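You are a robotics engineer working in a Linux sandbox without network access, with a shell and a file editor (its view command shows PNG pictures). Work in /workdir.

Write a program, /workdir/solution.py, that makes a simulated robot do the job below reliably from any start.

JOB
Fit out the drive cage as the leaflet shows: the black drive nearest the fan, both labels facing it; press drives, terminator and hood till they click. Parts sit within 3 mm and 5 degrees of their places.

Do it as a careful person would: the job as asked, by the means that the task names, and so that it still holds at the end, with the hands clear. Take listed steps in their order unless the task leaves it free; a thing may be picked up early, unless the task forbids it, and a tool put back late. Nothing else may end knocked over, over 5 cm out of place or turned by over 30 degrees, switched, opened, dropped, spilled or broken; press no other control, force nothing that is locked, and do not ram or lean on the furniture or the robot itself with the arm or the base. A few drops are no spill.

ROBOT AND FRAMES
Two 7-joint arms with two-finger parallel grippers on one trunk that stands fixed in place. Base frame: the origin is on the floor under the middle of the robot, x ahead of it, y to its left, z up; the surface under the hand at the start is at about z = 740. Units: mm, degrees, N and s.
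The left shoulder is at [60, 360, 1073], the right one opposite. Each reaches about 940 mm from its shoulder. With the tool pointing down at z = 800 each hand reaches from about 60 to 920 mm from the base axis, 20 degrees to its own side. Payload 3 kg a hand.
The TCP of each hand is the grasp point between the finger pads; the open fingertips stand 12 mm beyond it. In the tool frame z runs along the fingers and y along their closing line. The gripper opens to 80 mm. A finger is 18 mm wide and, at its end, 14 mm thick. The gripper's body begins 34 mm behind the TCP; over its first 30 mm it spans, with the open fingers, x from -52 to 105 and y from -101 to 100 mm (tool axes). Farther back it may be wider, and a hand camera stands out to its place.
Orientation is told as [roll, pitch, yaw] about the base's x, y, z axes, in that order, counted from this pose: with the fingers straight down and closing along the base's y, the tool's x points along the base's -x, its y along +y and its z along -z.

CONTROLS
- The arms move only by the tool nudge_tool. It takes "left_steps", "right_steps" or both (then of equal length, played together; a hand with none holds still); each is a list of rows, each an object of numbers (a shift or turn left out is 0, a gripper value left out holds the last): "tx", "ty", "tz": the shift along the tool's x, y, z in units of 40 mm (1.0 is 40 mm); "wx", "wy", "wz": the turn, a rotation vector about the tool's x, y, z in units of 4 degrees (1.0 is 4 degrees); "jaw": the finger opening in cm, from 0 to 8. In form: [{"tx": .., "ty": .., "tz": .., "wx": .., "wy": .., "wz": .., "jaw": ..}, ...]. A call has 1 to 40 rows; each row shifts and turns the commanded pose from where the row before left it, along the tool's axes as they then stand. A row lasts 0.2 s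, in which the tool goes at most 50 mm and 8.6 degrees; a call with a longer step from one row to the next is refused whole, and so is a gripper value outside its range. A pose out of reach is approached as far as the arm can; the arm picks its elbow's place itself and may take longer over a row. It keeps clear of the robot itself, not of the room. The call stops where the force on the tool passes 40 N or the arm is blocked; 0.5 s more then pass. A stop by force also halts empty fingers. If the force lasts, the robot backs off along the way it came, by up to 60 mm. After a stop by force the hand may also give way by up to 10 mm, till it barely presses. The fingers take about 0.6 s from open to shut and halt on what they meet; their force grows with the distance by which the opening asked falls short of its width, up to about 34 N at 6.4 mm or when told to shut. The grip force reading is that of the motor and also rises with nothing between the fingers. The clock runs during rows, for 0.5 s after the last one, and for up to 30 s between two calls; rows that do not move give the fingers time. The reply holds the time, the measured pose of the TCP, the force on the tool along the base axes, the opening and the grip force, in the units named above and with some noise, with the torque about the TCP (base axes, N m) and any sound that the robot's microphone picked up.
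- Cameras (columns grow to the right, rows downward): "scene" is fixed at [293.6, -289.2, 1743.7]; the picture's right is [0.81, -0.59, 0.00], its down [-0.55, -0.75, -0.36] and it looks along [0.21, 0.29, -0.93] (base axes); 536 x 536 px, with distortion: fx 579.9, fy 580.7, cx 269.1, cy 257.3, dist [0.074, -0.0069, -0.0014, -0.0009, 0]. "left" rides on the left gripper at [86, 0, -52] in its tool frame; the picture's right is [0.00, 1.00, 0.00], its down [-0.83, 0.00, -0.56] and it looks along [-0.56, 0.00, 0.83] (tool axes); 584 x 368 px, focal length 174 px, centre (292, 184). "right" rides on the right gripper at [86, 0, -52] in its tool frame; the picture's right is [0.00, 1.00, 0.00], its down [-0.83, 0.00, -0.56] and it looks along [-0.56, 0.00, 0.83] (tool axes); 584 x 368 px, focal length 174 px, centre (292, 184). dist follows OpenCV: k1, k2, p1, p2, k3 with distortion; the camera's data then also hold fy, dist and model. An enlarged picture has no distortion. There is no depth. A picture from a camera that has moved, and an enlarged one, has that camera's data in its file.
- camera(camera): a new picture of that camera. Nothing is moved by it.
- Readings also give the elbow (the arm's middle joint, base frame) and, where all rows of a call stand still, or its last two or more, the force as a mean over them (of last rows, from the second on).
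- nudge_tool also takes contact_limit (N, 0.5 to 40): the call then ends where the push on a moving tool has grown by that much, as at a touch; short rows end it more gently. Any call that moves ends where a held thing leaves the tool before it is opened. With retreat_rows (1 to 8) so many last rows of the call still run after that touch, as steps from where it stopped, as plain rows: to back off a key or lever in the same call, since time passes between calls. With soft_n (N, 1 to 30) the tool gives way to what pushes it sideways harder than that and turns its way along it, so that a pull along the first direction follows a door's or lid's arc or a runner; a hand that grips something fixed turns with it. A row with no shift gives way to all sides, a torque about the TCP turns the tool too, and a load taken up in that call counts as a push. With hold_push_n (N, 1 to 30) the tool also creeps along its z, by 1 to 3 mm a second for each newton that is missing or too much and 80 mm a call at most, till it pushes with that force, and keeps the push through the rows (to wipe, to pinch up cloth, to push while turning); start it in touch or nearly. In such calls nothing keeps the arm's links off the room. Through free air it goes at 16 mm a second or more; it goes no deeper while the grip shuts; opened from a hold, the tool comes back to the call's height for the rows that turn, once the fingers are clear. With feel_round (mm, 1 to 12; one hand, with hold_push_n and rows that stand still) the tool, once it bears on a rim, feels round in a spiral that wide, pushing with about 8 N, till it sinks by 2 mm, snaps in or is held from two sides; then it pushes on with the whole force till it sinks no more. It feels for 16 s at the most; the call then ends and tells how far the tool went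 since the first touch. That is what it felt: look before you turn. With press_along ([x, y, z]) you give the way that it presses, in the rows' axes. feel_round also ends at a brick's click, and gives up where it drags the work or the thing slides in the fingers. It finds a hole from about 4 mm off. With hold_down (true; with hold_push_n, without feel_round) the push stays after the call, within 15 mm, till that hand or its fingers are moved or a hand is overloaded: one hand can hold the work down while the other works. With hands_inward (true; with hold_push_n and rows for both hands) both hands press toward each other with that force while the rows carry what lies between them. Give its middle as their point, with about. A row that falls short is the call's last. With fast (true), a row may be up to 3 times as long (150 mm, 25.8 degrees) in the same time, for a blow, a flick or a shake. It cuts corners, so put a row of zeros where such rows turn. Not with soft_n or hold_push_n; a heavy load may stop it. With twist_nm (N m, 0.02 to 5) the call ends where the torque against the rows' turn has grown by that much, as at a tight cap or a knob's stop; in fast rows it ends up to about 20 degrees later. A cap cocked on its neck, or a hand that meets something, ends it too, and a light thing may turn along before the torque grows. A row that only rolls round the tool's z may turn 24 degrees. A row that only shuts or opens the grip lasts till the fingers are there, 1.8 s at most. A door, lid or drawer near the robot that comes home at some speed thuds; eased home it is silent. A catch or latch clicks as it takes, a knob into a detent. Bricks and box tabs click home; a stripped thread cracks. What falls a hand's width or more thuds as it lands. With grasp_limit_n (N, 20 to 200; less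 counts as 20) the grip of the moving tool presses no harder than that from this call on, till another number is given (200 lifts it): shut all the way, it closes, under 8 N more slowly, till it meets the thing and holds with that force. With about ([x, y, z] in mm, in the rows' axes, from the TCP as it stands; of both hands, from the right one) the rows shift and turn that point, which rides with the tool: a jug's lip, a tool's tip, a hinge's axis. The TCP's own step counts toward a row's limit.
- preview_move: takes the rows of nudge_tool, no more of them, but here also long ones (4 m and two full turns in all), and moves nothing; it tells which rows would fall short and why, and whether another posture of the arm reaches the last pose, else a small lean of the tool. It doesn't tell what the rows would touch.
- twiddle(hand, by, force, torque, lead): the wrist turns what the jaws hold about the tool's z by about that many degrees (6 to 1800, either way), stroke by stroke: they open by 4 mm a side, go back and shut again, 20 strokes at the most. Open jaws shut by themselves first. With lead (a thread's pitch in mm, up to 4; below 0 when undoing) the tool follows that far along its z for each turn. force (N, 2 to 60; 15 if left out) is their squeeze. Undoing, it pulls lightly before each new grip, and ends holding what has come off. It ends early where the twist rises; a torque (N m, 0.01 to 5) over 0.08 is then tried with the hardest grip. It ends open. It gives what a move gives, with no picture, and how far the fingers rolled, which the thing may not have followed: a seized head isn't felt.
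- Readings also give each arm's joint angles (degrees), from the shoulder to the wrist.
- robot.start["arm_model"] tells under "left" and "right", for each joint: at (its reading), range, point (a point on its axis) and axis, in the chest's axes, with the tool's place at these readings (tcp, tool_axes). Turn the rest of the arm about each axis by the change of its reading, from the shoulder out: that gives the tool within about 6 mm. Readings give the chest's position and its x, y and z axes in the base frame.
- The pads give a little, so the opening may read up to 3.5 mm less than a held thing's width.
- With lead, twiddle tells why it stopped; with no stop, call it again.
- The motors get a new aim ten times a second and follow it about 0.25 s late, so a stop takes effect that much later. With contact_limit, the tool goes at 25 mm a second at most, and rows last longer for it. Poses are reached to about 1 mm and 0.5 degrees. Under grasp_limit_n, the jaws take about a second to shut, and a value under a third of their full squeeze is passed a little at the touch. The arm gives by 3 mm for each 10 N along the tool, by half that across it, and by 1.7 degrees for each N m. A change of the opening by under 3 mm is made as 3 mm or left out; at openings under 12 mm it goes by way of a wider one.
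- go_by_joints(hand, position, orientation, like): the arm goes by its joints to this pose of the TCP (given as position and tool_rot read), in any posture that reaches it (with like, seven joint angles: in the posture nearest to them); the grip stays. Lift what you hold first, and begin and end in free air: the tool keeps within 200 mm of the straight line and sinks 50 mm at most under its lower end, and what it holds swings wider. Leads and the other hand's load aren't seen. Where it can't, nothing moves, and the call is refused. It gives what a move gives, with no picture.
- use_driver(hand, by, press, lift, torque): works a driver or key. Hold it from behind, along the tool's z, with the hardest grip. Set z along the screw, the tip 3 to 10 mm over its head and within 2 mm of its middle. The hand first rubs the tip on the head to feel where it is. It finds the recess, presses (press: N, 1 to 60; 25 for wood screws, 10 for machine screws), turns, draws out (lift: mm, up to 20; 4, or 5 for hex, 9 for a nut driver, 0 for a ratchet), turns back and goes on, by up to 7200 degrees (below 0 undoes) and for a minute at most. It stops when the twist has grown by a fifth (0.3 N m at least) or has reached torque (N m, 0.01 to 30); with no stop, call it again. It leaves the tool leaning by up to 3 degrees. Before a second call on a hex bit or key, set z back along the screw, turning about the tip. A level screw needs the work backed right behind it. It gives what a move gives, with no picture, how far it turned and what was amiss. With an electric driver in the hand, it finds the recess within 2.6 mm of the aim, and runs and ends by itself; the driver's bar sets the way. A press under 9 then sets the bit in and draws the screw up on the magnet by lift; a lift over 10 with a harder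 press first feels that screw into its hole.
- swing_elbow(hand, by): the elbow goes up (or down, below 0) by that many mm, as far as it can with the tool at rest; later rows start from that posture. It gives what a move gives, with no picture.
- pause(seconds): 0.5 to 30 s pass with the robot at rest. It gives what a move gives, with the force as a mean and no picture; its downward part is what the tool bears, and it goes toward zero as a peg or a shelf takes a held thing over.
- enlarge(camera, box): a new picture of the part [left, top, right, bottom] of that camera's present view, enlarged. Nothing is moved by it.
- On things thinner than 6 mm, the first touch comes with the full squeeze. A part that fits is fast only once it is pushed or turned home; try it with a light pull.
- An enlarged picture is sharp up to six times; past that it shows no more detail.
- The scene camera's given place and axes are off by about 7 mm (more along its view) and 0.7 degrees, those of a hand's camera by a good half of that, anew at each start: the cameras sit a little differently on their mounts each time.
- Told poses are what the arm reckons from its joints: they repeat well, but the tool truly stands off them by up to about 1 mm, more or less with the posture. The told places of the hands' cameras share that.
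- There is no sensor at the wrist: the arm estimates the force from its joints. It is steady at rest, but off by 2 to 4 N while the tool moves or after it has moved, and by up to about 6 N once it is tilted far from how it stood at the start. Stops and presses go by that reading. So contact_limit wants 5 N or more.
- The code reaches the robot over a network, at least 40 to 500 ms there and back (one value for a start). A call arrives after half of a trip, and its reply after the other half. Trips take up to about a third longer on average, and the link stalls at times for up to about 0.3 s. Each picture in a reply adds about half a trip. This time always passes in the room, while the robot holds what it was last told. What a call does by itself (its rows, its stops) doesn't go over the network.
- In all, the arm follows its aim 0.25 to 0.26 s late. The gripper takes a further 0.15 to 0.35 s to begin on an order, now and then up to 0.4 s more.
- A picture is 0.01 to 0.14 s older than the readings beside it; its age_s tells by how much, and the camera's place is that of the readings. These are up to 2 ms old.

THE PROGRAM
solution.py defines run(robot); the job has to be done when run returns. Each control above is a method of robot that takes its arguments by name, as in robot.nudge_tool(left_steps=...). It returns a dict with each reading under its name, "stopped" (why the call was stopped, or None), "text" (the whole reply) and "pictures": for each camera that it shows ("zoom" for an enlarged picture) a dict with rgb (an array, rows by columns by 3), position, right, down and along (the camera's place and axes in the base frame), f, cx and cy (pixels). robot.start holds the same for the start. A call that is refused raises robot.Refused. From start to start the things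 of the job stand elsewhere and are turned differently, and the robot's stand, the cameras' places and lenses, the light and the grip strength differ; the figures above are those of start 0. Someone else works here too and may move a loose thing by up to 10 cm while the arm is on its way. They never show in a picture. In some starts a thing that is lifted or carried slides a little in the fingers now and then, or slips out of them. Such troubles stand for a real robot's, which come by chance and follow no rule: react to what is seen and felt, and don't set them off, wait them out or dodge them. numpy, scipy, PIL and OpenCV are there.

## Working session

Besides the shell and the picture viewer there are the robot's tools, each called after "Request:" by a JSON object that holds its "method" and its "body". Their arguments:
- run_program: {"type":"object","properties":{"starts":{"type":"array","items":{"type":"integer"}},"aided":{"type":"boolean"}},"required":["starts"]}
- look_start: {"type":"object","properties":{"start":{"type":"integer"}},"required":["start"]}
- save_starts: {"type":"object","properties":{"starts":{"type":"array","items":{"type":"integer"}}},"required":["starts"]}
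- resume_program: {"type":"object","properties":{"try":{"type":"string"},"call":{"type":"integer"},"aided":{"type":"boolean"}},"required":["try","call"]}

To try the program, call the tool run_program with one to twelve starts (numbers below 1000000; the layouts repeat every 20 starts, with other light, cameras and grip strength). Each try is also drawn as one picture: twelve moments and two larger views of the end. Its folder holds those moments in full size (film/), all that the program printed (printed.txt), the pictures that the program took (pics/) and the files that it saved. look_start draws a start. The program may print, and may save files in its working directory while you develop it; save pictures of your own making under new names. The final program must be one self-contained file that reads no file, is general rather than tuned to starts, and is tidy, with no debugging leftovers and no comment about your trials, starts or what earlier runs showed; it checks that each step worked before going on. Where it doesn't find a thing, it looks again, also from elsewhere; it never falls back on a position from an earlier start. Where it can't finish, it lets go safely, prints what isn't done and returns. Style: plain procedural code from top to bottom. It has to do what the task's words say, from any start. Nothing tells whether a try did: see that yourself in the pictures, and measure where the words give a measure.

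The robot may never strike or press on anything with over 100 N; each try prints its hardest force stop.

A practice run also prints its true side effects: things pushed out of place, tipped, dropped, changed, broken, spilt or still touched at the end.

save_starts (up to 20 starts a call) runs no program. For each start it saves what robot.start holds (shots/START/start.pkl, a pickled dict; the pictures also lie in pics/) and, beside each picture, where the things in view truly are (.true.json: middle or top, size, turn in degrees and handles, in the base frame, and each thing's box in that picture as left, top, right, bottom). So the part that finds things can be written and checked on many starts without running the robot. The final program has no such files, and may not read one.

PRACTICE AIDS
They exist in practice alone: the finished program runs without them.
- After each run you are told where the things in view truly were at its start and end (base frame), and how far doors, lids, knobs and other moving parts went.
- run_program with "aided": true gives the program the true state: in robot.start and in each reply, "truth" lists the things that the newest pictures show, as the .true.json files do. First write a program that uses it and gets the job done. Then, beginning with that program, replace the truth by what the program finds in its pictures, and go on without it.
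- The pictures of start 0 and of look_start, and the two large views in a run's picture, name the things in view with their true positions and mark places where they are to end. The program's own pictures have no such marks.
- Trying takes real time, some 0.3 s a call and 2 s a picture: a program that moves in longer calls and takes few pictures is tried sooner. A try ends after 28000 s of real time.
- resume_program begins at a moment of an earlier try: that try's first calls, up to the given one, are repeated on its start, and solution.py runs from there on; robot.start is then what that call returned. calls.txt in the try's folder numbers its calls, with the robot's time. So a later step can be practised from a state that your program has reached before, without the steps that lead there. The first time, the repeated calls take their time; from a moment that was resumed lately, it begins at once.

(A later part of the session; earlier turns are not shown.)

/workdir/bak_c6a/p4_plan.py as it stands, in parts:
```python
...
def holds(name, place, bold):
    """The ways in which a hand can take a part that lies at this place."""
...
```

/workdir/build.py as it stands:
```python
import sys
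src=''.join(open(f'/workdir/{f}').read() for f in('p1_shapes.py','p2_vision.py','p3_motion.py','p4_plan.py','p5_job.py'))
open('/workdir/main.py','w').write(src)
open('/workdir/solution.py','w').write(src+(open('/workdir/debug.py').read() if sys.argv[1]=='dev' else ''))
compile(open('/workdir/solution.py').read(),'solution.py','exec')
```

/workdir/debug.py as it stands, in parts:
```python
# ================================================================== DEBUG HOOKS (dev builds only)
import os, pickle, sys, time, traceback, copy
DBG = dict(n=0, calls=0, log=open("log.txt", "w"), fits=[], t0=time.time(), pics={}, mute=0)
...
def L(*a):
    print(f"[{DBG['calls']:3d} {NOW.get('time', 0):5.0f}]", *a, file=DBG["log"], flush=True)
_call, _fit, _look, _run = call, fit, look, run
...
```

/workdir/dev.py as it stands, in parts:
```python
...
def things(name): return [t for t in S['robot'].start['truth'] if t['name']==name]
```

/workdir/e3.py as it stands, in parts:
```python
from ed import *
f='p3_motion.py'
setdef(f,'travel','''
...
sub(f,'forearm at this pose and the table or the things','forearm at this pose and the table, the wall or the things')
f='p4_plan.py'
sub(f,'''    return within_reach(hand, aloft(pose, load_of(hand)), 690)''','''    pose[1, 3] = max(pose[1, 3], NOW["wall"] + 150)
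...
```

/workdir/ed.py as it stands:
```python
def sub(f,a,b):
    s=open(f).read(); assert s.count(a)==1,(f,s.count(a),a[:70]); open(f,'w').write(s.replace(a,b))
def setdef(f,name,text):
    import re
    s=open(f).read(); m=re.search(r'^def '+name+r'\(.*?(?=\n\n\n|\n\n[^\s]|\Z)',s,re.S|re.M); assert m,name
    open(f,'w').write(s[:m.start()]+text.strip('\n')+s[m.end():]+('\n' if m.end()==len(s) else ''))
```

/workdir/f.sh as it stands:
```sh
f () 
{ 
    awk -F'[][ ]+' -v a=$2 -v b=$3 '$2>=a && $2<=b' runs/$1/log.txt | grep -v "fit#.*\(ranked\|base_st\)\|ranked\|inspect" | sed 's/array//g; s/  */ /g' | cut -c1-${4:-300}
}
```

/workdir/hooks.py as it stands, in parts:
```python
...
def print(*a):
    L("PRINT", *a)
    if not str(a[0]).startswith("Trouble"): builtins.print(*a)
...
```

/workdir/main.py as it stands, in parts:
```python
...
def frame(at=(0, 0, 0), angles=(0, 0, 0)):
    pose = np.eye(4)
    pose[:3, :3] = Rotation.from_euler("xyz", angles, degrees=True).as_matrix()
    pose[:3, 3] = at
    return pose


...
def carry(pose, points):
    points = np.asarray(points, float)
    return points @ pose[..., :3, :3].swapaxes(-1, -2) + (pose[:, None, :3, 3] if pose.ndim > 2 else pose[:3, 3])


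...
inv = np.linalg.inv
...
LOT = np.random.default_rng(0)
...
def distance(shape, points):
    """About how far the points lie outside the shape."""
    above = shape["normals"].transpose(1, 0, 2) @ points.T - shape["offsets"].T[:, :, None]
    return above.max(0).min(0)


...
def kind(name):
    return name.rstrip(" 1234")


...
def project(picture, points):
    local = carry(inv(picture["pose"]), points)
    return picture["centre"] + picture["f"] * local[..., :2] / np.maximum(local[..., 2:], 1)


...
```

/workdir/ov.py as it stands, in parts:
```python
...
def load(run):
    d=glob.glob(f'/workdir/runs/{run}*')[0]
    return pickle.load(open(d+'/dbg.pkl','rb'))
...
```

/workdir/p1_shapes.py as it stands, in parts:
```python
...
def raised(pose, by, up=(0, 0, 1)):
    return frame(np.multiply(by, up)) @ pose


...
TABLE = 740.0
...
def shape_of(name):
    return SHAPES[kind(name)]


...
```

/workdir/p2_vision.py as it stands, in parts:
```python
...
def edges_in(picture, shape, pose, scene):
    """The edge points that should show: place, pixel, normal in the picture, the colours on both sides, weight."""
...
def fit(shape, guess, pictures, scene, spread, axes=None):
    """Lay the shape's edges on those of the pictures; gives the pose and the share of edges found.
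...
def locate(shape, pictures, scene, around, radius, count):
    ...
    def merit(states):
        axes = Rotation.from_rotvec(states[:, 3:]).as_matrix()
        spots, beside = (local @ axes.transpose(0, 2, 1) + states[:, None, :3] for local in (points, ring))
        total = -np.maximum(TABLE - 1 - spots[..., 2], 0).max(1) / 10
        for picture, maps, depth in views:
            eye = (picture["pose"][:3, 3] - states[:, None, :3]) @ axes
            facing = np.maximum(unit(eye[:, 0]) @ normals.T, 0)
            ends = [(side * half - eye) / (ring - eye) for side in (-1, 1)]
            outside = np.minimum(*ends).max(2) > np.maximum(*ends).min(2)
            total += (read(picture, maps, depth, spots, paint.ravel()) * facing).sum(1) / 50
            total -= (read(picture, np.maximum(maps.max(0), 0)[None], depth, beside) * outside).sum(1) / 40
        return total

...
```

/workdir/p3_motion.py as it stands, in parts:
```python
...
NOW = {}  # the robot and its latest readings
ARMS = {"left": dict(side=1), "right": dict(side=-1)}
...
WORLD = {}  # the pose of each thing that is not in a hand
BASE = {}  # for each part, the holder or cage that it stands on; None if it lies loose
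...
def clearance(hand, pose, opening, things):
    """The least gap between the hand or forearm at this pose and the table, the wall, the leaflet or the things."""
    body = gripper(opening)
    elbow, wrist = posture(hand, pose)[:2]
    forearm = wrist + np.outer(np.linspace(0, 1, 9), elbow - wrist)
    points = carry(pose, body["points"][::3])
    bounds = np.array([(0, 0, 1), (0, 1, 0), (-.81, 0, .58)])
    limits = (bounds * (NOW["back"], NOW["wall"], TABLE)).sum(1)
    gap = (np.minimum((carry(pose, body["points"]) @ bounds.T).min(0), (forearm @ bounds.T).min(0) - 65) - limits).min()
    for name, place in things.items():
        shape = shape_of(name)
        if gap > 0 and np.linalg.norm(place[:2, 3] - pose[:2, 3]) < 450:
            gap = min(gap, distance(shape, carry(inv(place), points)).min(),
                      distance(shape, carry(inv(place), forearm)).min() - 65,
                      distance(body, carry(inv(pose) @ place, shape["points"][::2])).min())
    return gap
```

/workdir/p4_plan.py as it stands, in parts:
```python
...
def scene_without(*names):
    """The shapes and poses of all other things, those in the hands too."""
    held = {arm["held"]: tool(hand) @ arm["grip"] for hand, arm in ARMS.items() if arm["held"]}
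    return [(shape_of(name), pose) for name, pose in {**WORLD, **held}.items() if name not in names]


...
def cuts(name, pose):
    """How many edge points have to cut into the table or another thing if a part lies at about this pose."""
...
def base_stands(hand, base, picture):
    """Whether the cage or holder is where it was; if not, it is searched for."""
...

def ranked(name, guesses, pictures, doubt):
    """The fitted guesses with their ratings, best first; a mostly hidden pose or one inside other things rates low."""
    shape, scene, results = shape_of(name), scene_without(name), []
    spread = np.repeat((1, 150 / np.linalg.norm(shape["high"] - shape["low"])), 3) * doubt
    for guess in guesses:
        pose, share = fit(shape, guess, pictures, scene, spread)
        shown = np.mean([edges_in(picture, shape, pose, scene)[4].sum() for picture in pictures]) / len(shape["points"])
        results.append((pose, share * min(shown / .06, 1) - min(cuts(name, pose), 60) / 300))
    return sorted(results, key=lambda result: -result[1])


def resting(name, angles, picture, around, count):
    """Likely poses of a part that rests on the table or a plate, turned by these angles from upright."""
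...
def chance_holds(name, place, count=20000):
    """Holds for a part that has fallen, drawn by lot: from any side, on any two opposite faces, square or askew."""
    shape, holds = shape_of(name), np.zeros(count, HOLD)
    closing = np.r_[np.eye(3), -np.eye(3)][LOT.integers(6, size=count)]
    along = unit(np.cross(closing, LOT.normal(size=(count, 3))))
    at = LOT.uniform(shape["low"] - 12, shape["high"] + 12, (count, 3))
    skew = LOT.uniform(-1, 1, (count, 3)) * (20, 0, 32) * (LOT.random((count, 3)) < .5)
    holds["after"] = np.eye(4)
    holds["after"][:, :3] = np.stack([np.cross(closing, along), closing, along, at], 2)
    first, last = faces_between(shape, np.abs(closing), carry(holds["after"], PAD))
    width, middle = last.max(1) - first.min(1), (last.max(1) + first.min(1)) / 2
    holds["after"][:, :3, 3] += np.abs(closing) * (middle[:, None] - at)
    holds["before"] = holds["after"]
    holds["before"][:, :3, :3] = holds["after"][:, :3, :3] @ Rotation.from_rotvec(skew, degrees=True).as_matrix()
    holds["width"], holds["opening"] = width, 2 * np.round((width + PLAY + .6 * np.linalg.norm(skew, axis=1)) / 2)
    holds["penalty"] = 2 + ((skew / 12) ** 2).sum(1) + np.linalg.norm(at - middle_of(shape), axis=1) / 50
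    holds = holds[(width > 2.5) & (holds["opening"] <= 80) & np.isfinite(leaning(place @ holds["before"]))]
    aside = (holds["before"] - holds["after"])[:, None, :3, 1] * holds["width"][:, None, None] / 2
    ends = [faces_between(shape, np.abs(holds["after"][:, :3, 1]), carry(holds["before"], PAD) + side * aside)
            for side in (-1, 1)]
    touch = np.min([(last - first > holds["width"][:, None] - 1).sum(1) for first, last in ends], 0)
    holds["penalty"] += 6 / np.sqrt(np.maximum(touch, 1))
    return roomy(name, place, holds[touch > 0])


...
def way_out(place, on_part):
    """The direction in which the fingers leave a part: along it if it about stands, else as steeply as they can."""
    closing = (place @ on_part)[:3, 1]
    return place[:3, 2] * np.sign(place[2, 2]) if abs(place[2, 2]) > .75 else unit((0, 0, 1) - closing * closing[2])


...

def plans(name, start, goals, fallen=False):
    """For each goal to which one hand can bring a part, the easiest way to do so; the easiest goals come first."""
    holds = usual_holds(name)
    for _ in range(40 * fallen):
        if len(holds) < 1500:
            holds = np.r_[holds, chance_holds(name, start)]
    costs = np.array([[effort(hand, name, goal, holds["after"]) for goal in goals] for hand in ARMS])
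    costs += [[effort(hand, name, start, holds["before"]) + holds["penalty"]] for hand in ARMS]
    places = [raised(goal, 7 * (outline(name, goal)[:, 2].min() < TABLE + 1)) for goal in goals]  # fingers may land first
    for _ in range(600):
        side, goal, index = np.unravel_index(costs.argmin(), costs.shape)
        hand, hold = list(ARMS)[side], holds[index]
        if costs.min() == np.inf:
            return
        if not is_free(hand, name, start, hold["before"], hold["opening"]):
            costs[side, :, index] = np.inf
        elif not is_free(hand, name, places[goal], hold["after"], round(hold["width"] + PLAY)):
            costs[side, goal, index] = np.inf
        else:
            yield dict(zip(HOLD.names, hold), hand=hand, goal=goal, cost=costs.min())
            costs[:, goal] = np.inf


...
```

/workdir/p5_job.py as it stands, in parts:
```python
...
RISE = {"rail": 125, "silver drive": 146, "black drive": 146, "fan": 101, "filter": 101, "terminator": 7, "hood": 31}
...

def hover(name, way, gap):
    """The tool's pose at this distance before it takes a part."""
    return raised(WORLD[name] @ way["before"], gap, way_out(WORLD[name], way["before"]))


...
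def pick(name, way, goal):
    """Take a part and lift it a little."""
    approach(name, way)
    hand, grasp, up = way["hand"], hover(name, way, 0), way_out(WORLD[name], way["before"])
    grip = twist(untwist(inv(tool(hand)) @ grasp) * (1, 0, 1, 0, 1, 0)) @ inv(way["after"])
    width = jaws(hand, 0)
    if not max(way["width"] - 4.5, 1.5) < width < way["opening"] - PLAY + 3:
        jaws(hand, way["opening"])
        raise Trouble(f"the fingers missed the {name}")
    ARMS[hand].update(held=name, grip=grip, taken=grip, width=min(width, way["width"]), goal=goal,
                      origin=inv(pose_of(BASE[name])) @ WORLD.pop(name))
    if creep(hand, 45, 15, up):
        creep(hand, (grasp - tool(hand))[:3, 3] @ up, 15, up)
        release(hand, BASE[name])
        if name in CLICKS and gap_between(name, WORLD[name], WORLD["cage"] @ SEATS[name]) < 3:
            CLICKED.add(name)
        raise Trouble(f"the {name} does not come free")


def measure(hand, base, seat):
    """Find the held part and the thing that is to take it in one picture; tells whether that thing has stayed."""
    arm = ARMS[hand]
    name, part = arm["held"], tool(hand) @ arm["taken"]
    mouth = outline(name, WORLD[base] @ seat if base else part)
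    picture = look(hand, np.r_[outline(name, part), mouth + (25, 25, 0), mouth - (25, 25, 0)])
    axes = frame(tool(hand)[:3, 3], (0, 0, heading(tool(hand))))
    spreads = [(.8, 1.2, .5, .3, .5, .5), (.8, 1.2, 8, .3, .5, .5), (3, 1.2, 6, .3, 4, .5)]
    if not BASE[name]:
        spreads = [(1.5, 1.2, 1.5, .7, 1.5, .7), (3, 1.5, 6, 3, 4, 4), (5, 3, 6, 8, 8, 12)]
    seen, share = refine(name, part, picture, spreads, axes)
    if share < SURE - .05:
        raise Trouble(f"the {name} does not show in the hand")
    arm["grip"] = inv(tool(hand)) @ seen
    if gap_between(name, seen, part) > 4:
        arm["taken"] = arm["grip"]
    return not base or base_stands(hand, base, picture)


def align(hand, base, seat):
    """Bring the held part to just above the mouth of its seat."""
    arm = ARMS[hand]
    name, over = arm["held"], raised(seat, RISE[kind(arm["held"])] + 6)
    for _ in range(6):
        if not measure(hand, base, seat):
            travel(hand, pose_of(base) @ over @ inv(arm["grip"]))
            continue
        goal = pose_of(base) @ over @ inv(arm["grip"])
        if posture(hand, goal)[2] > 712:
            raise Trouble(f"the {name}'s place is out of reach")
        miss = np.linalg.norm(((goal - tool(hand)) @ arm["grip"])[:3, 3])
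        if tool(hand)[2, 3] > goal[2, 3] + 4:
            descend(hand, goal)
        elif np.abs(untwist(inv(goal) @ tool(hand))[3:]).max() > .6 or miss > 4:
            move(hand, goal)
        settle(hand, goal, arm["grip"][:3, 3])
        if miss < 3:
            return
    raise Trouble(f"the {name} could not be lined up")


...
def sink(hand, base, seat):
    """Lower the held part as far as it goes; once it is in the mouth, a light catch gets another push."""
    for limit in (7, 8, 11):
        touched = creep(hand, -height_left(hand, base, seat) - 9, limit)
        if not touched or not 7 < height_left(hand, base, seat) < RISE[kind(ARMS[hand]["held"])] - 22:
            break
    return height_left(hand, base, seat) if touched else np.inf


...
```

```bash
cd /workdir && cp -r p1_shapes.py p2_vision.py p3_motion.py p4_plan.py p5_job.py hooks.py debug.py $(mkdir -p bak_c7a && echo bak_c7a) && python3 - <<'E'
from ed import *
sub('debug.py','import os, pickle,','import builtins, os, pickle,')
sub('debug.py','    print(f"[{DBG','    builtins.print(f"[{DBG')
# 1 false positives
setdef('p4_plan.py','ranked','''
def ranked(name, guesses, pictures, doubt):
    """The fitted guesses with their ratings, best first; poses that are hidden, float or cut into things rate low."""
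    shape, scene, results = shape_of(name), scene_without(name), []
    spread = np.repeat((1, 150 / np.linalg.norm(shape["high"] - shape["low"])), 3) * doubt
    for guess in guesses:
        pose, share = fit(shape, guess, pictures, scene, spread)
        shown = sorted(edges_in(picture, shape, pose, scene)[4].sum() / len(shape["points"]) for picture in pictures)
        amiss = min(cuts(name, pose), 60) / 300 + .2 * (cuts(name, raised(pose, -12)) == 0)
        results.append((pose, share * min(np.sqrt(shown[-1] * shown[-2:][0]) / .06, 1) - amiss))
    return sorted(results, key=lambda result: -result[1])
''')
sub('p2_vision.py','''        total = -np.maximum(TABLE - 1 - spots[..., 2], 0).max(1) / 10
''','''        astray = np.abs(states[:, :2] - around[:2]).max(1) - radius
        total = -np.maximum(TABLE - 1 - spots[..., 2].min(1), astray).clip(0) / 10
''')
sub('p3_motion.py','''    """The least gap between the hand or forearm at this pose and the table, the wall, the leaflet or the things."""''',
'''    """The least gap between the hand or forearm at this pose and the things or the bounds of the free room."""''')
sub('p3_motion.py','''    bounds = np.array([(0, 0, 1), (0, 1, 0), (-.81, 0, .58)])
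    limits = (bounds * (NOW["back"], NOW["wall"], TABLE)).sum(1)
''','''    bounds = np.array([(0, 0, 1), (0, 1, 0), (-.81, 0, .58), (0, -.71, .71)])
    left = WORLD["rail holder"][1, 3] + 400
    limits = (bounds * (NOW["back"], 0, TABLE) + bounds * np.outer((0, NOW["wall"], 0, left), (0, 1, 0))).sum(1)
''')
E
grep -n "limits" p3_motion.py; cat tp4.py; cat ov.py | head -50; cat sp.py
```

```text
238:    limits = (bounds * (NOW["back"], 0, TABLE) + bounds * np.outer((0, NOW["wall"], 0, left), (0, 1, 0))).sum(1)
239:    gap = (np.minimum((carry(pose, body["points"]) @ bounds.T).min(0), (forearm @ bounds.T).min(0) - 65) - limits).min()
from main import *
from truth import truth
import pickle,time
class R: pass
def setup(s):
    r=R();r.start=pickle.load(open(f'/workdir/shots/{s}/start.pkl','rb'));wake(r)
    T={}
    for t in truth(s): T[t['name']]=t
    P=lambda t,z:frame((*t['centre'][:2],z),(0,0,t['yaw']))
    WORLD['cage']=P(T['drive cage'],TABLE)@frame((-25,32,0))
    WORLD['drive holder']=P(T['drive holder'],TABLE)
    WORLD['rail holder']=P(T['rail holder'],TABLE) if 'rail holder' in T else {3:frame((670,290,740),(0,0,-90)),8:frame((601,198,740),(0,0,-99)),12:frame((677,189,740),(0,0,-92))}[s]
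    for h,st in STOCK.items():
        for n,p in st.items(): WORLD[n]=WORLD[h]@p;BASE[n]=h
    WORLD['hood']=P(T['cage hood'],749.5)
    if 'fan cassette' in T: WORLD['fan']=P(T['fan cassette'],749.6)
    NOW['wall']=WORLD['drive holder'][1,3]-340;NOW["back"]=max((WORLD["drive holder"][0,3]+WORLD["rail holder"][0,3])/2+200,outline("cage",WORLD["cage"])[:,0].max()+40)
def seats_for():
    rails=[f'rail {i}' for i in(1,2,3,4)]
    costs=np.array([[cost_of(n,WORLD[n],WORLD['cage']@s) for s in RAIL_SEATS] for n in rails])
    return {rails[i]:RAIL_SEATS[j] for i,j in zip(*linear_sum_assignment((costs+1)**2))}|SEATS
if __name__=='__main__':
  import sys
  for s in eval(sys.argv[1]):
    setup(s);out=f'{s:2d} ';t0=time.time()
    for n,seat in seats_for().items():
        g=WORLD['cage']@seat
        if n=='hood': g=min((g,g@frame(angles=(0,0,180))),key=lambda g:cost_of(n,WORLD[n],g))
        w=next(plans(n,WORLD[n],[g]),None)
        if w is None:
            c,w,st=route(n,WORLD[n],(None,g),[pockets(n)]);out+=f'via{st[0][0],st[1][:2,3].round().tolist()}{c:4.1f} '
        else: out+=f"{w['hand'][0]}{w['cost']:4.1f} "
        WORLD[n]=g
    print(out,round(time.time()-t0),'s',flush=True)
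"""ov.py run fit-indices cols [scale]: overlay of logged fits"""
import pickle,sys,glob
from main import *
from mont import mont,gam
def load(run):
    d=glob.glob(f'/workdir/runs/{run}*')[0]
    return pickle.load(open(d+'/dbg.pkl','rb'))
def pic(D,n):
    p=D['pics'][n];shot=dict(rgb=cv2.imdecode(p['rgb'],1),f=p['f'],cx=p['centre'][0]+.5,cy=p['centre'][1]+.5)
    return dict(prepare(shot,p['pose'],[(solid(finger_blocks(max(p['width'],0),2)),p['tool'])]),n=n)
def scene(F): return [(SHAPES[n],p) for n,p in F['scene']]
def draw(pic,items,sc=1.5,text=''):
    im=cv2.resize(gam(pic['rgb'][:,:,::-1].copy()),None,fx=sc,fy=sc,interpolation=cv2.INTER_CUBIC)
    for shape,pose,scn in items:
        pts,px,n,step,w=edges_in(pic,shape,pose,scn)
        if not len(px): continue
        pl,st=matches(pic,px,n,step,5);ok=(st*np.exp(-.5*(pl/1.2)**2)).max(1)
        for p,o,ww in zip(px,ok,w):
            q=((p+.5)*sc-.5)
            cv2.circle(im,(int(q[0]*16),int(q[1]*16)),int(5+12*ww),(0,255,0) if o>.4 else (255,0,255),-1,cv2.LINE_AA,4)
    im=cv2.rotate(im,cv2.ROTATE_180);cv2.putText(im,text,(5,18),0,0.55,(0,255,255),1);return im
if __name__=='__main__':
    D=load(sys.argv[1]);ims=[];sc=float(sys.argv[4]) if len(sys.argv)>4 else 1.5
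    for g in eval(sys.argv[2]):
        if isinstance(g,str): ims.append(draw(pic(D,int(g)),[],sc,'pic'+g));continue
        Fs=[D['fits'][i] for i in np.atleast_1d(g)]
        for n in Fs[0]['pics']:
            ims.append(draw(pic(D,n),[(SHAPES[F['name']],F['pose'],scene(F)) for F in Fs if F['name']!='set'],sc,f"{g} pic{n} "+' '.join(f"{F['name']} {F['share']:.2f}" for F in Fs)))
    mont(ims,int(sys.argv[3]))
"""sp.py run call_from call_to cols scale: pictures taken between two calls (by log order)"""
from ov import *
import re
D=load(sys.argv[1]);a,b=int(sys.argv[2]),int(sys.argv[3])
d=glob.glob(f'/workdir/runs/{sys.argv[1]}*')[0]
C=[l.split() for l in open(d+'/calls.txt')];C=[int(c[0]) for c in C if c[-1] in('camera','enlarge')]
N=[i+1 for i,c in enumerate(C) if a<c<=b];print(N)
ims=[draw(pic(D,n),[],float(sys.argv[5]),f'pic{n} call{C[n-1]}') for n in N]
mont(ims,int(sys.argv[4]))
```

```bash
cd /workdir && . ./f.sh; f 023_start42 283 312 330; cat RESUME
```

```text
[286 625] seek -> err [ 0.73 -0.67 -0.27] tilt 83/83 at [ 736. -177. 758.] zrow [ 0.99 -0. 0.12]
[286 625] next_leg -> ('', 'right', 'cost', 9.5, 'w', 33, 'skew', ([-1.97, -0. , 0. ]), 'lean', [0, 7], 'to', None, ([ 790.48, -592.11, 744. , -6.01, -90. , 0. ]), 'tool on part', ([ 8.47, 0. , -4.54, 0. , 82.82, 0. ]))
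[288 660] fit#88 check_part rail pic82 f=429 share=0.74 d= [ 0.33 0.51 0.01 -0. 0. 0.09]
[288 660] fit#89 check_part rail pic82 f=429 share=0.75 d= [ 0.07 0.43 1.98 -1.68 0.83 0.34]
[291 670] fit#90 check_part rail pic83 f=306 share=0.82 d= [ 0.49 0.06 0.05 0. 0. -0.06]
[291 670] fit#91 check_part rail pic83 f=306 share=0.81 d= [-0.18 0.06 0.94 -0.38 0.06 0. ]
[300 684] TROUBLE in pick the fingers missed the rail 4
[300 684] TROUBLE in install the fingers missed the rail 4
[300 684] install =========== rail 4
[300 684] seek rail 4
s=robot.start
print({k:s[k] for k in s if k.startswith('left')}); print(s['text'][:500])
```

```bash
cd /workdir && . ./f.sh; f 023_start42 300 345 330; export OMP_NUM_THREADS=1; python3 sp.py 023_start42 287 312 2 1.0
```

```text
[300 684] TROUBLE in pick the fingers missed the rail 4
[300 684] TROUBLE in install the fingers missed the rail 4
[300 684] install =========== rail 4
[300 684] seek rail 4
[315 723] seek -> err [ 0.79 -0.33 0.31] tilt 93/93 at [ 704. -222. 749.] zrow [ 0.99 0.13 -0.05]
[315 723] TROUBLE in next_leg no arm can bring the rail 4 to its place
[315 723] TROUBLE in install no arm can bring the rail 4 to its place
[315 723] install =========== rail 4
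[315 723] seek rail 4
[325 774] seek -> err [ 0.79 -0.25 0.3 ] tilt 93/93 at [ 704. -222. 749.] zrow [ 0.99 0.12 -0.05]
[325 774] TROUBLE in next_leg no arm can bring the rail 4 to its place
[325 774] TROUBLE in install no arm can bring the rail 4 to its place
[325 774] install =========== rail 4
[325 774] seek rail 4
[335 825] seek -> err [ 0.77 -0.38 0.16] tilt 93/93 at [ 704. -222. 749.] zrow [ 0.99 0.13 -0.05]
[335 825] TROUBLE in next_leg no arm can bring the rail 4 to its place
[335 825] TROUBLE in install no arm can bring the rail 4 to its place
[335 825] install =========== rail 4
[335 825] seek rail 4
[82, 83, 84, 85, 86, 87, 88]
```

View /workdir/v/m.png

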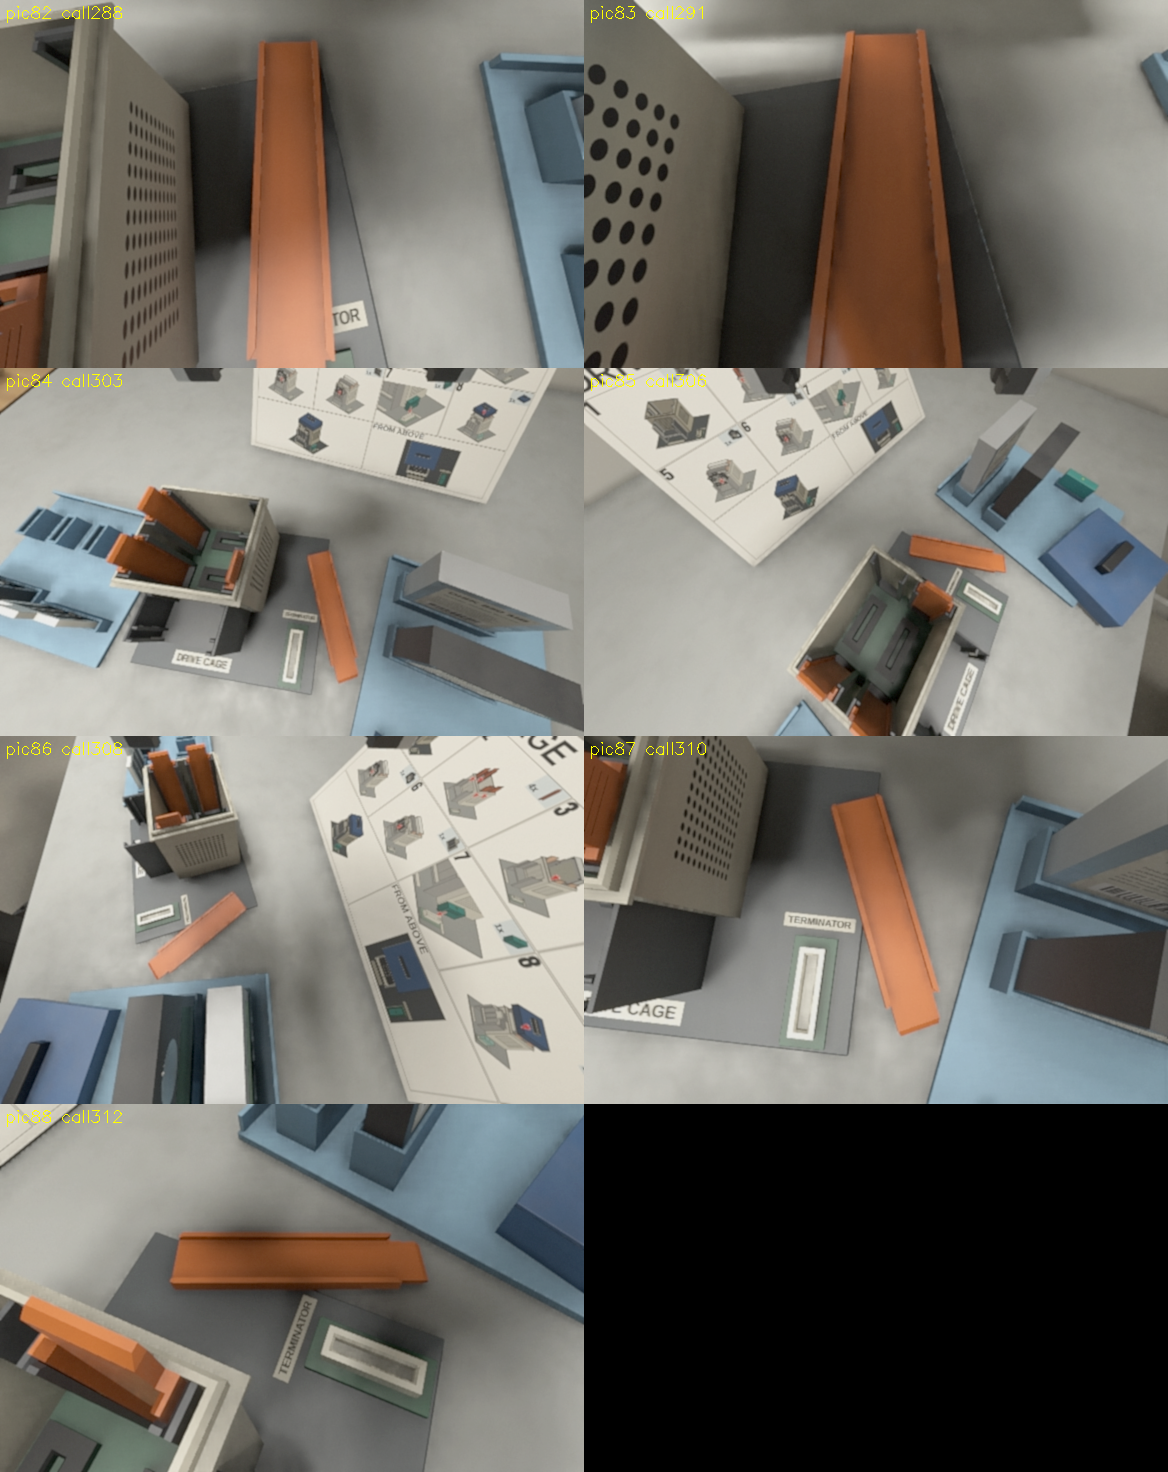

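```bash
cd /workdir && ls runs | tr '\n' ' '; echo; for d in runs/*; do if [ -f $d/log.txt ] && ! grep -q "DROPS" $d/log.txt; then grep -h "slipped" $d/log.txt | grep "in install\|in attempt\|in survey" | sed "s|^|$d |" | cut -c1-140; fi; done
```

```text
002_start0 003_start0 004_start1 005_start17 006_start17 007_start10 007_start12 007_start14 007_start15 007_start2 007_start3 007_start5 007_start7 008_start0 009_start17 010_start0 010_start17 011_start0 012_start0 013_start0 013_start12 013_start5 013_start7 014_start0 015_start0 015_start12 015_start15 015_start19 015_start5 015_start7 016_start21 016_start22 016_start23 016_start24 016_start26 016_start27 016_start28 016_start29 016_start31 016_start32 016_start33 016_start39 017_start33 018_start33 019_start40 019_start41 019_start42 019_start43 019_start45 019_start46 019_start50 019_start53 019_start54 019_start55 020_start60 020_start61 020_start62 020_start63 020_start64 020_start65 020_start66 020_start68 020_start69 020_start71 020_start73 020_start76 021_start45 022_start45 023_start40 023_start41 023_start42 023_start46 024_start41 
runs/013_start7 [147   262] TROUBLE in install the silver drive slipped out of the fingers
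runs/015_start12 [367   677] TROUBLE in install the hood slipped out of the fingers
runs/015_start7 [134   221] TROUBLE in install the rail 4 slipped out of the fingers
runs/016_start23 [277   551] TROUBLE in install the terminator slipped out of the fingers
runs/016_start26 [ 87   147] TROUBLE in install the rail 2 slipped out of the fingers
runs/016_start26 [339   613] TROUBLE in install the hood slipped out of the fingers
runs/016_start28 [190   344] TROUBLE in install the black drive slipped out of the fingers
runs/016_start29 [ 83   143] TROUBLE in install the rail 2 slipped out of the fingers
runs/020_start66 [104   188] TROUBLE in install the rail 3 slipped out of the fingers
runs/020_start69 [ 58   100] TROUBLE in install the rail 1 slipped out of the fingers
```

```bash
cd /workdir && . ./f.sh; ls runs/016_start28; cat runs/016_start28/printed.txt | tail -5; f 016_start28 176 200 220; echo; f 013_start7 135 150 220; grep -h "pick ->" runs/020_start60/log.txt | cut -c1-150
```

```text
calls.txt
dbg.pkl
film
film.png
log.txt
pics
printed.txt
solution.py
state_121.pkl
state_149.pkl
state_181.pkl
state_194.pkl
state_227.pkl
state_253.pkl
state_279.pkl
state_319.pkl
state_47.pkl
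state_68.pkl
state_91.pkl
the black drive slipped out of the fingers; trying again
The cage is fitted out.
real s 724 pics 83 clicks 4
[176 323] bear -> (([2.5, 1.3, 7.6]), 2, ([ 0.16, 0.45, -0.07, 0.16, -0.04, -0.06]))
[177 324] bear -> (([4. , 2.4, 4.5]), 0, ([ 0.16, 0.45, -0.07, 0.16, -0.04, -0.06]))
[177 324] press -> (([ 0.16, 0.45, -0.07, 0.16, -0.04, -0.06]), [4.5, 2.7, 4.5])
[177 324] insert -> [ 0.16 0.45 -0.07 0.16 -0.04 -0.06]
[181 330] fit#99 seated silver drive pic50 f=295 share=0.73 d= [ 0.21 0.03 -0.01 0.01 -0.09 0.12]
[181 330] fit#100 seated silver drive pic50 f=295 share=0.74 d= [ 0.48 0.15 0.13 0.1 -0.22 0.12]
[181 330] seated -> True
[181 330] install =========== black drive
[184 333] fit#102 part_stands black drive pic52 f=367 share=0.84 d= [-0.41 0.33 0.03 -0. 0.01 0.06]
[184 333] fit#103 part_stands black drive pic52 f=367 share=0.81 d= [-0.18 0.35 0.33 0.01 -0.05 0.06]
[190 344] nudge right 20 15 F [-0.4, -0.6, 0.8] w 0.0 z 925.1 !!stopped in row 12 (right hand): the held thing left the tool; the commanded pose is now the measured one 
[190 344] TROUBLE in pick the black drive slipped out of the fingers
[190 344] TROUBLE in install the black drive slipped out of the fingers
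[190 344] seek black drive
[193 348] best_match -> ('black drive', 13, ([ 625.81, -308.96, 758.06, 0.17, 0.01, -89.76]), 0.95)
[194 348] fit#104 seek black drive pic54 f=868 share=0.94 d= [ 0.02 -0.4 0.1 -0.17 0.01 0.01]
[194 348] seek -> [ 625.2 -308.98 758.15 0. 0.01 -89.75]
[194 348] install =========== black drive
[197 354] fit#106 part_stands black drive pic56 f=372 share=0.83 d= [-0.21 0.26 -0.02 -0. -0.01 -0.03]
[197 354] fit#107 part_stands black drive pic56 f=372 share=0.80 d= [-0.34 0.24 -0.21 -0.02 0.02 -0.03]

[135 238] jaws -> (15.6, [-0.9, -0.5, -1.7], 900.6)
[137 240] fit#74 seated rail pic46 f=826 share=0.68 d= [-0.16 -0.6 0.43 0.07 0.03 -0.13]
[137 240] fit#75 seated rail pic46 f=826 share=0.68 d= [-0.17 -1.7 1.5 -0.17 0.08 -0.01]
[137 240] seated -> True
[137 240] install =========== silver drive
[141 251] fit#77 part_stands silver drive pic48 f=363 share=0.91 d= [-0.57 0.67 0.05 0.01 0. 0.06]
[141 251] fit#78 part_stands silver drive pic48 f=363 share=0.94 d= [-0.14 0.75 0.55 0.06 -0.15 0.05]
[146 259] jaws -> (26.0, [0.6, 1.3, -0.3], 898.9)
[147 262] nudge right 20 15 F [0.8, 1.3, -0.2] w 0.0 z 935.3 !!stopped in row 16 (right hand): the held thing left the tool; the commanded pose is now the measured one 
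[147 262] TROUBLE in pick the silver drive slipped out of the fingers
[147 262] TROUBLE in install the silver drive slipped out of the fingers
[147 262] put_back 
[147 262] install =========== silver drive
[147 262] TROUBLE in pick no arm can bring the silver drive to its place
[147 262] TROUBLE in install no arm can bring the silver drive to its place
[147 262] put_back 
[147 262] install =========== silver drive
[147 262] TROUBLE in pick no arm can bring the silver drive to its place
[147 262] TROUBLE in install no arm can bring the silver drive to its place
[147 262] put_back 
[147 262] install =========== silver drive
[147 262] TROUBLE in pick no arm can bring the silver drive to its place
[147 262] TROUBLE in install no arm can bring the silver drive to its place
[147 262] put_back 
[148 267] end real 267 clicks 0
[ 61   120]   pick -> ('left', 'w', 3.2, 'F', [1.7, -0.1, -0.2], array([ -2.  ,  -0.1 , 140.59,   0.  ,   0.19,  90.  ]), 'sag', 0, [15, 10, -5, 128, 
[ 85   180]   pick -> ('left', 'w', 3.2, 'F', [1.1, 1.4, -0.2], array([ -2.  ,   0.25, 141.79,   0.  ,  -0.  ,  90.  ]), 'sag', 1, [-1, 12, 16, 126, -
[112   239]   pick -> ('left', 'w', 3.2, 'F', [0.6, -0.8, -0.3], array([ -2.  ,  -0.29, 140.99,   0.  ,  -0.21,  90.  ]), 'sag', 4, [-13, 17, 35, 121,
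[140   306]   pick -> ('right', 'w', 3.2, 'F', [0.9, 0.7, -0.8], array([ -2.  ,   0.3 , 141.19,   0.  ,   0.01,  90.  ]), 'sag', 1, [34, 37, 9, 85, -6
[168   368]   pick -> ('right', 'w', 25.9, 'F', [-1.3, 0.6, -4.5], array([  0.08,   0.  , 141.  ,   0.  ,  -0.01,   0.  ]), 'sag', 0, [12, 17, -10, 11
[201   441]   pick -> ('right', 'w', 25.9, 'F', [-0.4, 0.4, -5.3], array([ -0.32,   0.  , 141.1 ,   0.  ,  -0.11,   0.  ]), 'sag', 0, [17, 8, -14, 129
[236   519]   pick -> ('right', 'w', 29.7, 'F', [-1.0, -1.0, -1.7], array([-0.  , -0.5 , 94.77,  0.  , -0.07, 90.  ]), 'sag', 1, [56, 48, -4, 74, 3, 5
[266   587]   pick -> ('right', 'w', 29.4, 'F', [0.7, 0.9, -0.2], array([ 0.  ,  0.42, 94.93,  0.  ,  0.19, 90.  ]), 'sag', 1, [54, 33, -7, 99, 5, 48,
[294   654]   pick -> ('right', 'w', 47.5, 'F', [-0.7, 1.4, -1.9], array([  0.23,  -0.  ,  19.82,   0.  ,  -0.15, 180.  ]), 'sag', 0, [6, 16, -14, 143
[323   727]   pick -> ('left', 'w', 47.5, 'F', [0.9, -1.1, -1.3], array([  0.01,  -0.  ,  20.11,   0.  ,  -0.13, 180.  ]), 'sag', 1, [8, 17, 18, 136, 
[361   814]   pick -> ('right', 'w', 12.7, 'F', [-0.5, 2.0, -2.4], array([ -0.05,   0.  ,  49.25,   0.  ,   0.08, 180.  ]), 'sag', 0, [5, 10, 0, 147, 
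```

```bash
cd /workdir && python3 - <<'E'
from ed import *
sub('p3_motion.py','''    left = WORLD["rail holder"][1, 3] + 400
    limits = (bounds * (NOW["back"], 0, TABLE) + bounds * np.outer((0, NOW["wall"], 0, left), (0, 1, 0))).sum(1)
''','''    sides = (0, NOW["wall"], 0, WORLD["rail holder"][1, 3] + 400)
    limits = (bounds * [(NOW["back"], y, TABLE) for y in sides]).sum(1)
''')
sub('p4_plan.py','''    at = LOT.uniform(shape["low"] - 12, shape["high"] + 12, (count, 3))
''','''    beyond = np.where(shape["high"] - shape["low"] < 40, 12, -2)
    at = LOT.uniform(shape["low"] - beyond, shape["high"] + beyond, (count, 3))
''')
sub('p4_plan.py','''    holds["penalty"] += 6 / np.sqrt(np.maximum(touch, 1))
''','''    foot = inv(holds["after"] @ ARMS["left"]["camera"])[:, :3, 3]
    holds["penalty"] += 6 / np.sqrt(np.maximum(touch, 1)) + 3 * (np.abs(foot[:, 1]) > .85 * foot[:, 2])
''')
sub('p4_plan.py','''def plans(name, start''','''def room_round(name, pose):
    """The least gap between a part at this pose and the other things."""
    shape = shape_of(name)
    return min(min(distance(other, carry(inv(place) @ pose, shape["points"][::3])).min(),
                   distance(shape, carry(inv(pose) @ place, other["points"][::2])).min())
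               for other, place in scene_without(name))


def way_up(name, way):
    """The direction in which to lift a part: that of the fingers, unless a loose part comes clearer at a slant."""
    place, others = WORLD[name], {other: pose for other, pose in WORLD.items() if other != name}

    def room(up):
        return min(min(room_round(name, pose), clearance(way["hand"], pose @ way["after"], way["opening"], others), 2)
                   for pose in (raised(place, by, up) for by in (10, 25, 45)))

    slants = [frame(angles=(0, tilt, yaw))[:3, 2] for tilt in (15, 35) for yaw in range(0, 360, 45)]
    return max([way_out(place, way["before"])] + ([] if BASE[name] else slants), key=room)


def plans(name, start''')
sub('p5_job.py','''    hand, grasp, up = way["hand"], hover(name, way, 0), way_out(WORLD[name], way["before"])
''','''    hand, grasp, up = way["hand"], hover(name, way, 0), way_up(name, way)
''')
sub('p5_job.py','''def hover(name''','''def rise(name, base):
    """How far above its seat a part is clear of the seat's mouth."""
    return RISE[kind(name)] if base == "cage" else min(RISE[kind(name)], 38)


def hover(name''')
sub('p5_job.py','''    return not base or base_stands(hand, base, picture)
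''','''    in_sight = (np.abs(project(picture, mouth) / picture["size"] - .5) < .5).all(1).any()
    return not (base and in_sight) or base_stands(hand, base, picture)
''')
sub('p5_job.py','''raised(seat, RISE[kind(arm["held"])] + 6)''','''raised(seat, rise(arm["held"], base) + 6)''')
sub('p5_job.py','''< RISE[kind(ARMS[hand]["held"])] - 22''','''< rise(ARMS[hand]["held"], base) - 22''')
E
grep -n "mouth" p5_job.py; cat tr.py; python3 - <<'E'
import pickle
for f in('found_a','found_b','lost'):
    x=pickle.load(open(f'/workdir/{f}.pkl','rb'));print(f,type(x),len(x)); 
    e=x[0] if isinstance(x,list) else list(x.items())[0]
    print(str(e)[:300])
E
```

```text
14:    """How far above its seat a part is clear of the seat's mouth."""
64:    mouth = outline(name, WORLD[base] @ seat if base else part)
65:    picture = look(hand, np.r_[outline(name, part), mouth + (25, 25, 0), mouth - (25, 25, 0)])
76:    in_sight = (np.abs(project(picture, mouth) / picture["size"] - .5) < .5).all(1).any()
81:    """Bring the held part to just above the mouth of its seat."""
107:    """Lower the held part as far as it goes; once it is in the mouth, a light catch gets another push."""
from tp4 import *
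import re,sys
np.set_printoptions(precision=0,suppress=True,linewidth=200)
C=pickle.load(open('lost.pkl','rb'))
F={**pickle.load(open('found_a.pkl','rb')),**pickle.load(open('found_b.pkl','rb'))}
def case(i):
    c=C[i];setup(int(c['run'].split('start')[1])%20)
    WORLD.clear();WORLD.update(c['world']);BASE.update(c['base']);n=c['name'];WORLD[n]=F[i];BASE[n]=None
    return n,c['goal']
def desc(n,p):
    return f"z{p[2,:3]*10} at{outline(n,p).mean(0)-(0,0,740)}"
if __name__=='__main__':
  for i in sorted(F)[int(sys.argv[1])::2]:
    if len(sys.argv)>2 and not eval(sys.argv[2],dict(i=i,k=kind(C[i]['name']))): continue
    n,g=case(i);t0=time.time();out=f"{i} {n} {desc(n,WORLD[n])} cuts{cuts(n,WORLD[n])}: "
    try:
        for _ in range(4):
            st=next_stop(n,g)
            tgt=g if st is None else pose_of(st[0])@st[1]
            w=next((w for bold in (False,True) for w in plans(n,WORLD[n],[tgt],bold)),None)
            lean=lambda p:np.degrees(np.arccos(-(p@w['after'])[2,2])).round()
            out+=f"[{w['hand'][0]} w{w['width']:.0f} sk{untwist(inv(w['after'])@w['before'])[3::2]} c{w['cost']:.1f} lean{lean(WORLD[n]):.0f}>{lean(tgt):.0f} -> {'cage' if st is None else st[0] or ('table '+str((tgt[2,:3]).round().astype(int)))}] "
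            WORLD[n]=tgt
            if st is None: break
            BASE[n]=st[0]
    except Trouble as e: out+='XXX'
    print(out,round(time.time()-t0),'s',flush=True)
found_a <class 'dict'> 26
(5, array([[-7.76293000e-01, -3.30009356e-01, -5.37087519e-01,
         4.88702268e+02],
       [-5.60270898e-01, -2.92787789e-02,  8.27791806e-01,
         2.22577531e+02],
       [-2.88904307e-01,  9.43523491e-01, -1.62165727e-01,
         7.74517052e+02],
       [ 0.00000000e+00,  0.00000000e+00,
found_b <class 'dict'> 29
(42, array([[-6.32458555e-01,  2.47130738e-01, -7.34113462e-01,
         6.32500885e+02],
       [ 7.56091962e-01, -8.94329035e-03, -6.54404280e-01,
         2.50609848e+02],
       [-1.68288803e-01, -9.68940873e-01, -1.81197304e-01,
         7.72646077e+02],
       [ 0.00000000e+00,  0.00000000e+00
lost <class 'list'> 78
{'who': 'lost', 'name': 'rail 2', 'guess': array([[-3.10675956e-01,  9.50515230e-01, -1.11701428e-03,
         6.26545278e+02],
       [-9.50514284e-01, -3.10673060e-01,  2.20128468e-03,
        -2.94829704e+01],
       [ 1.74532837e-03,  1.74562425e-03,  9.99996953e-01,
         9.27816983e+02],
  
```

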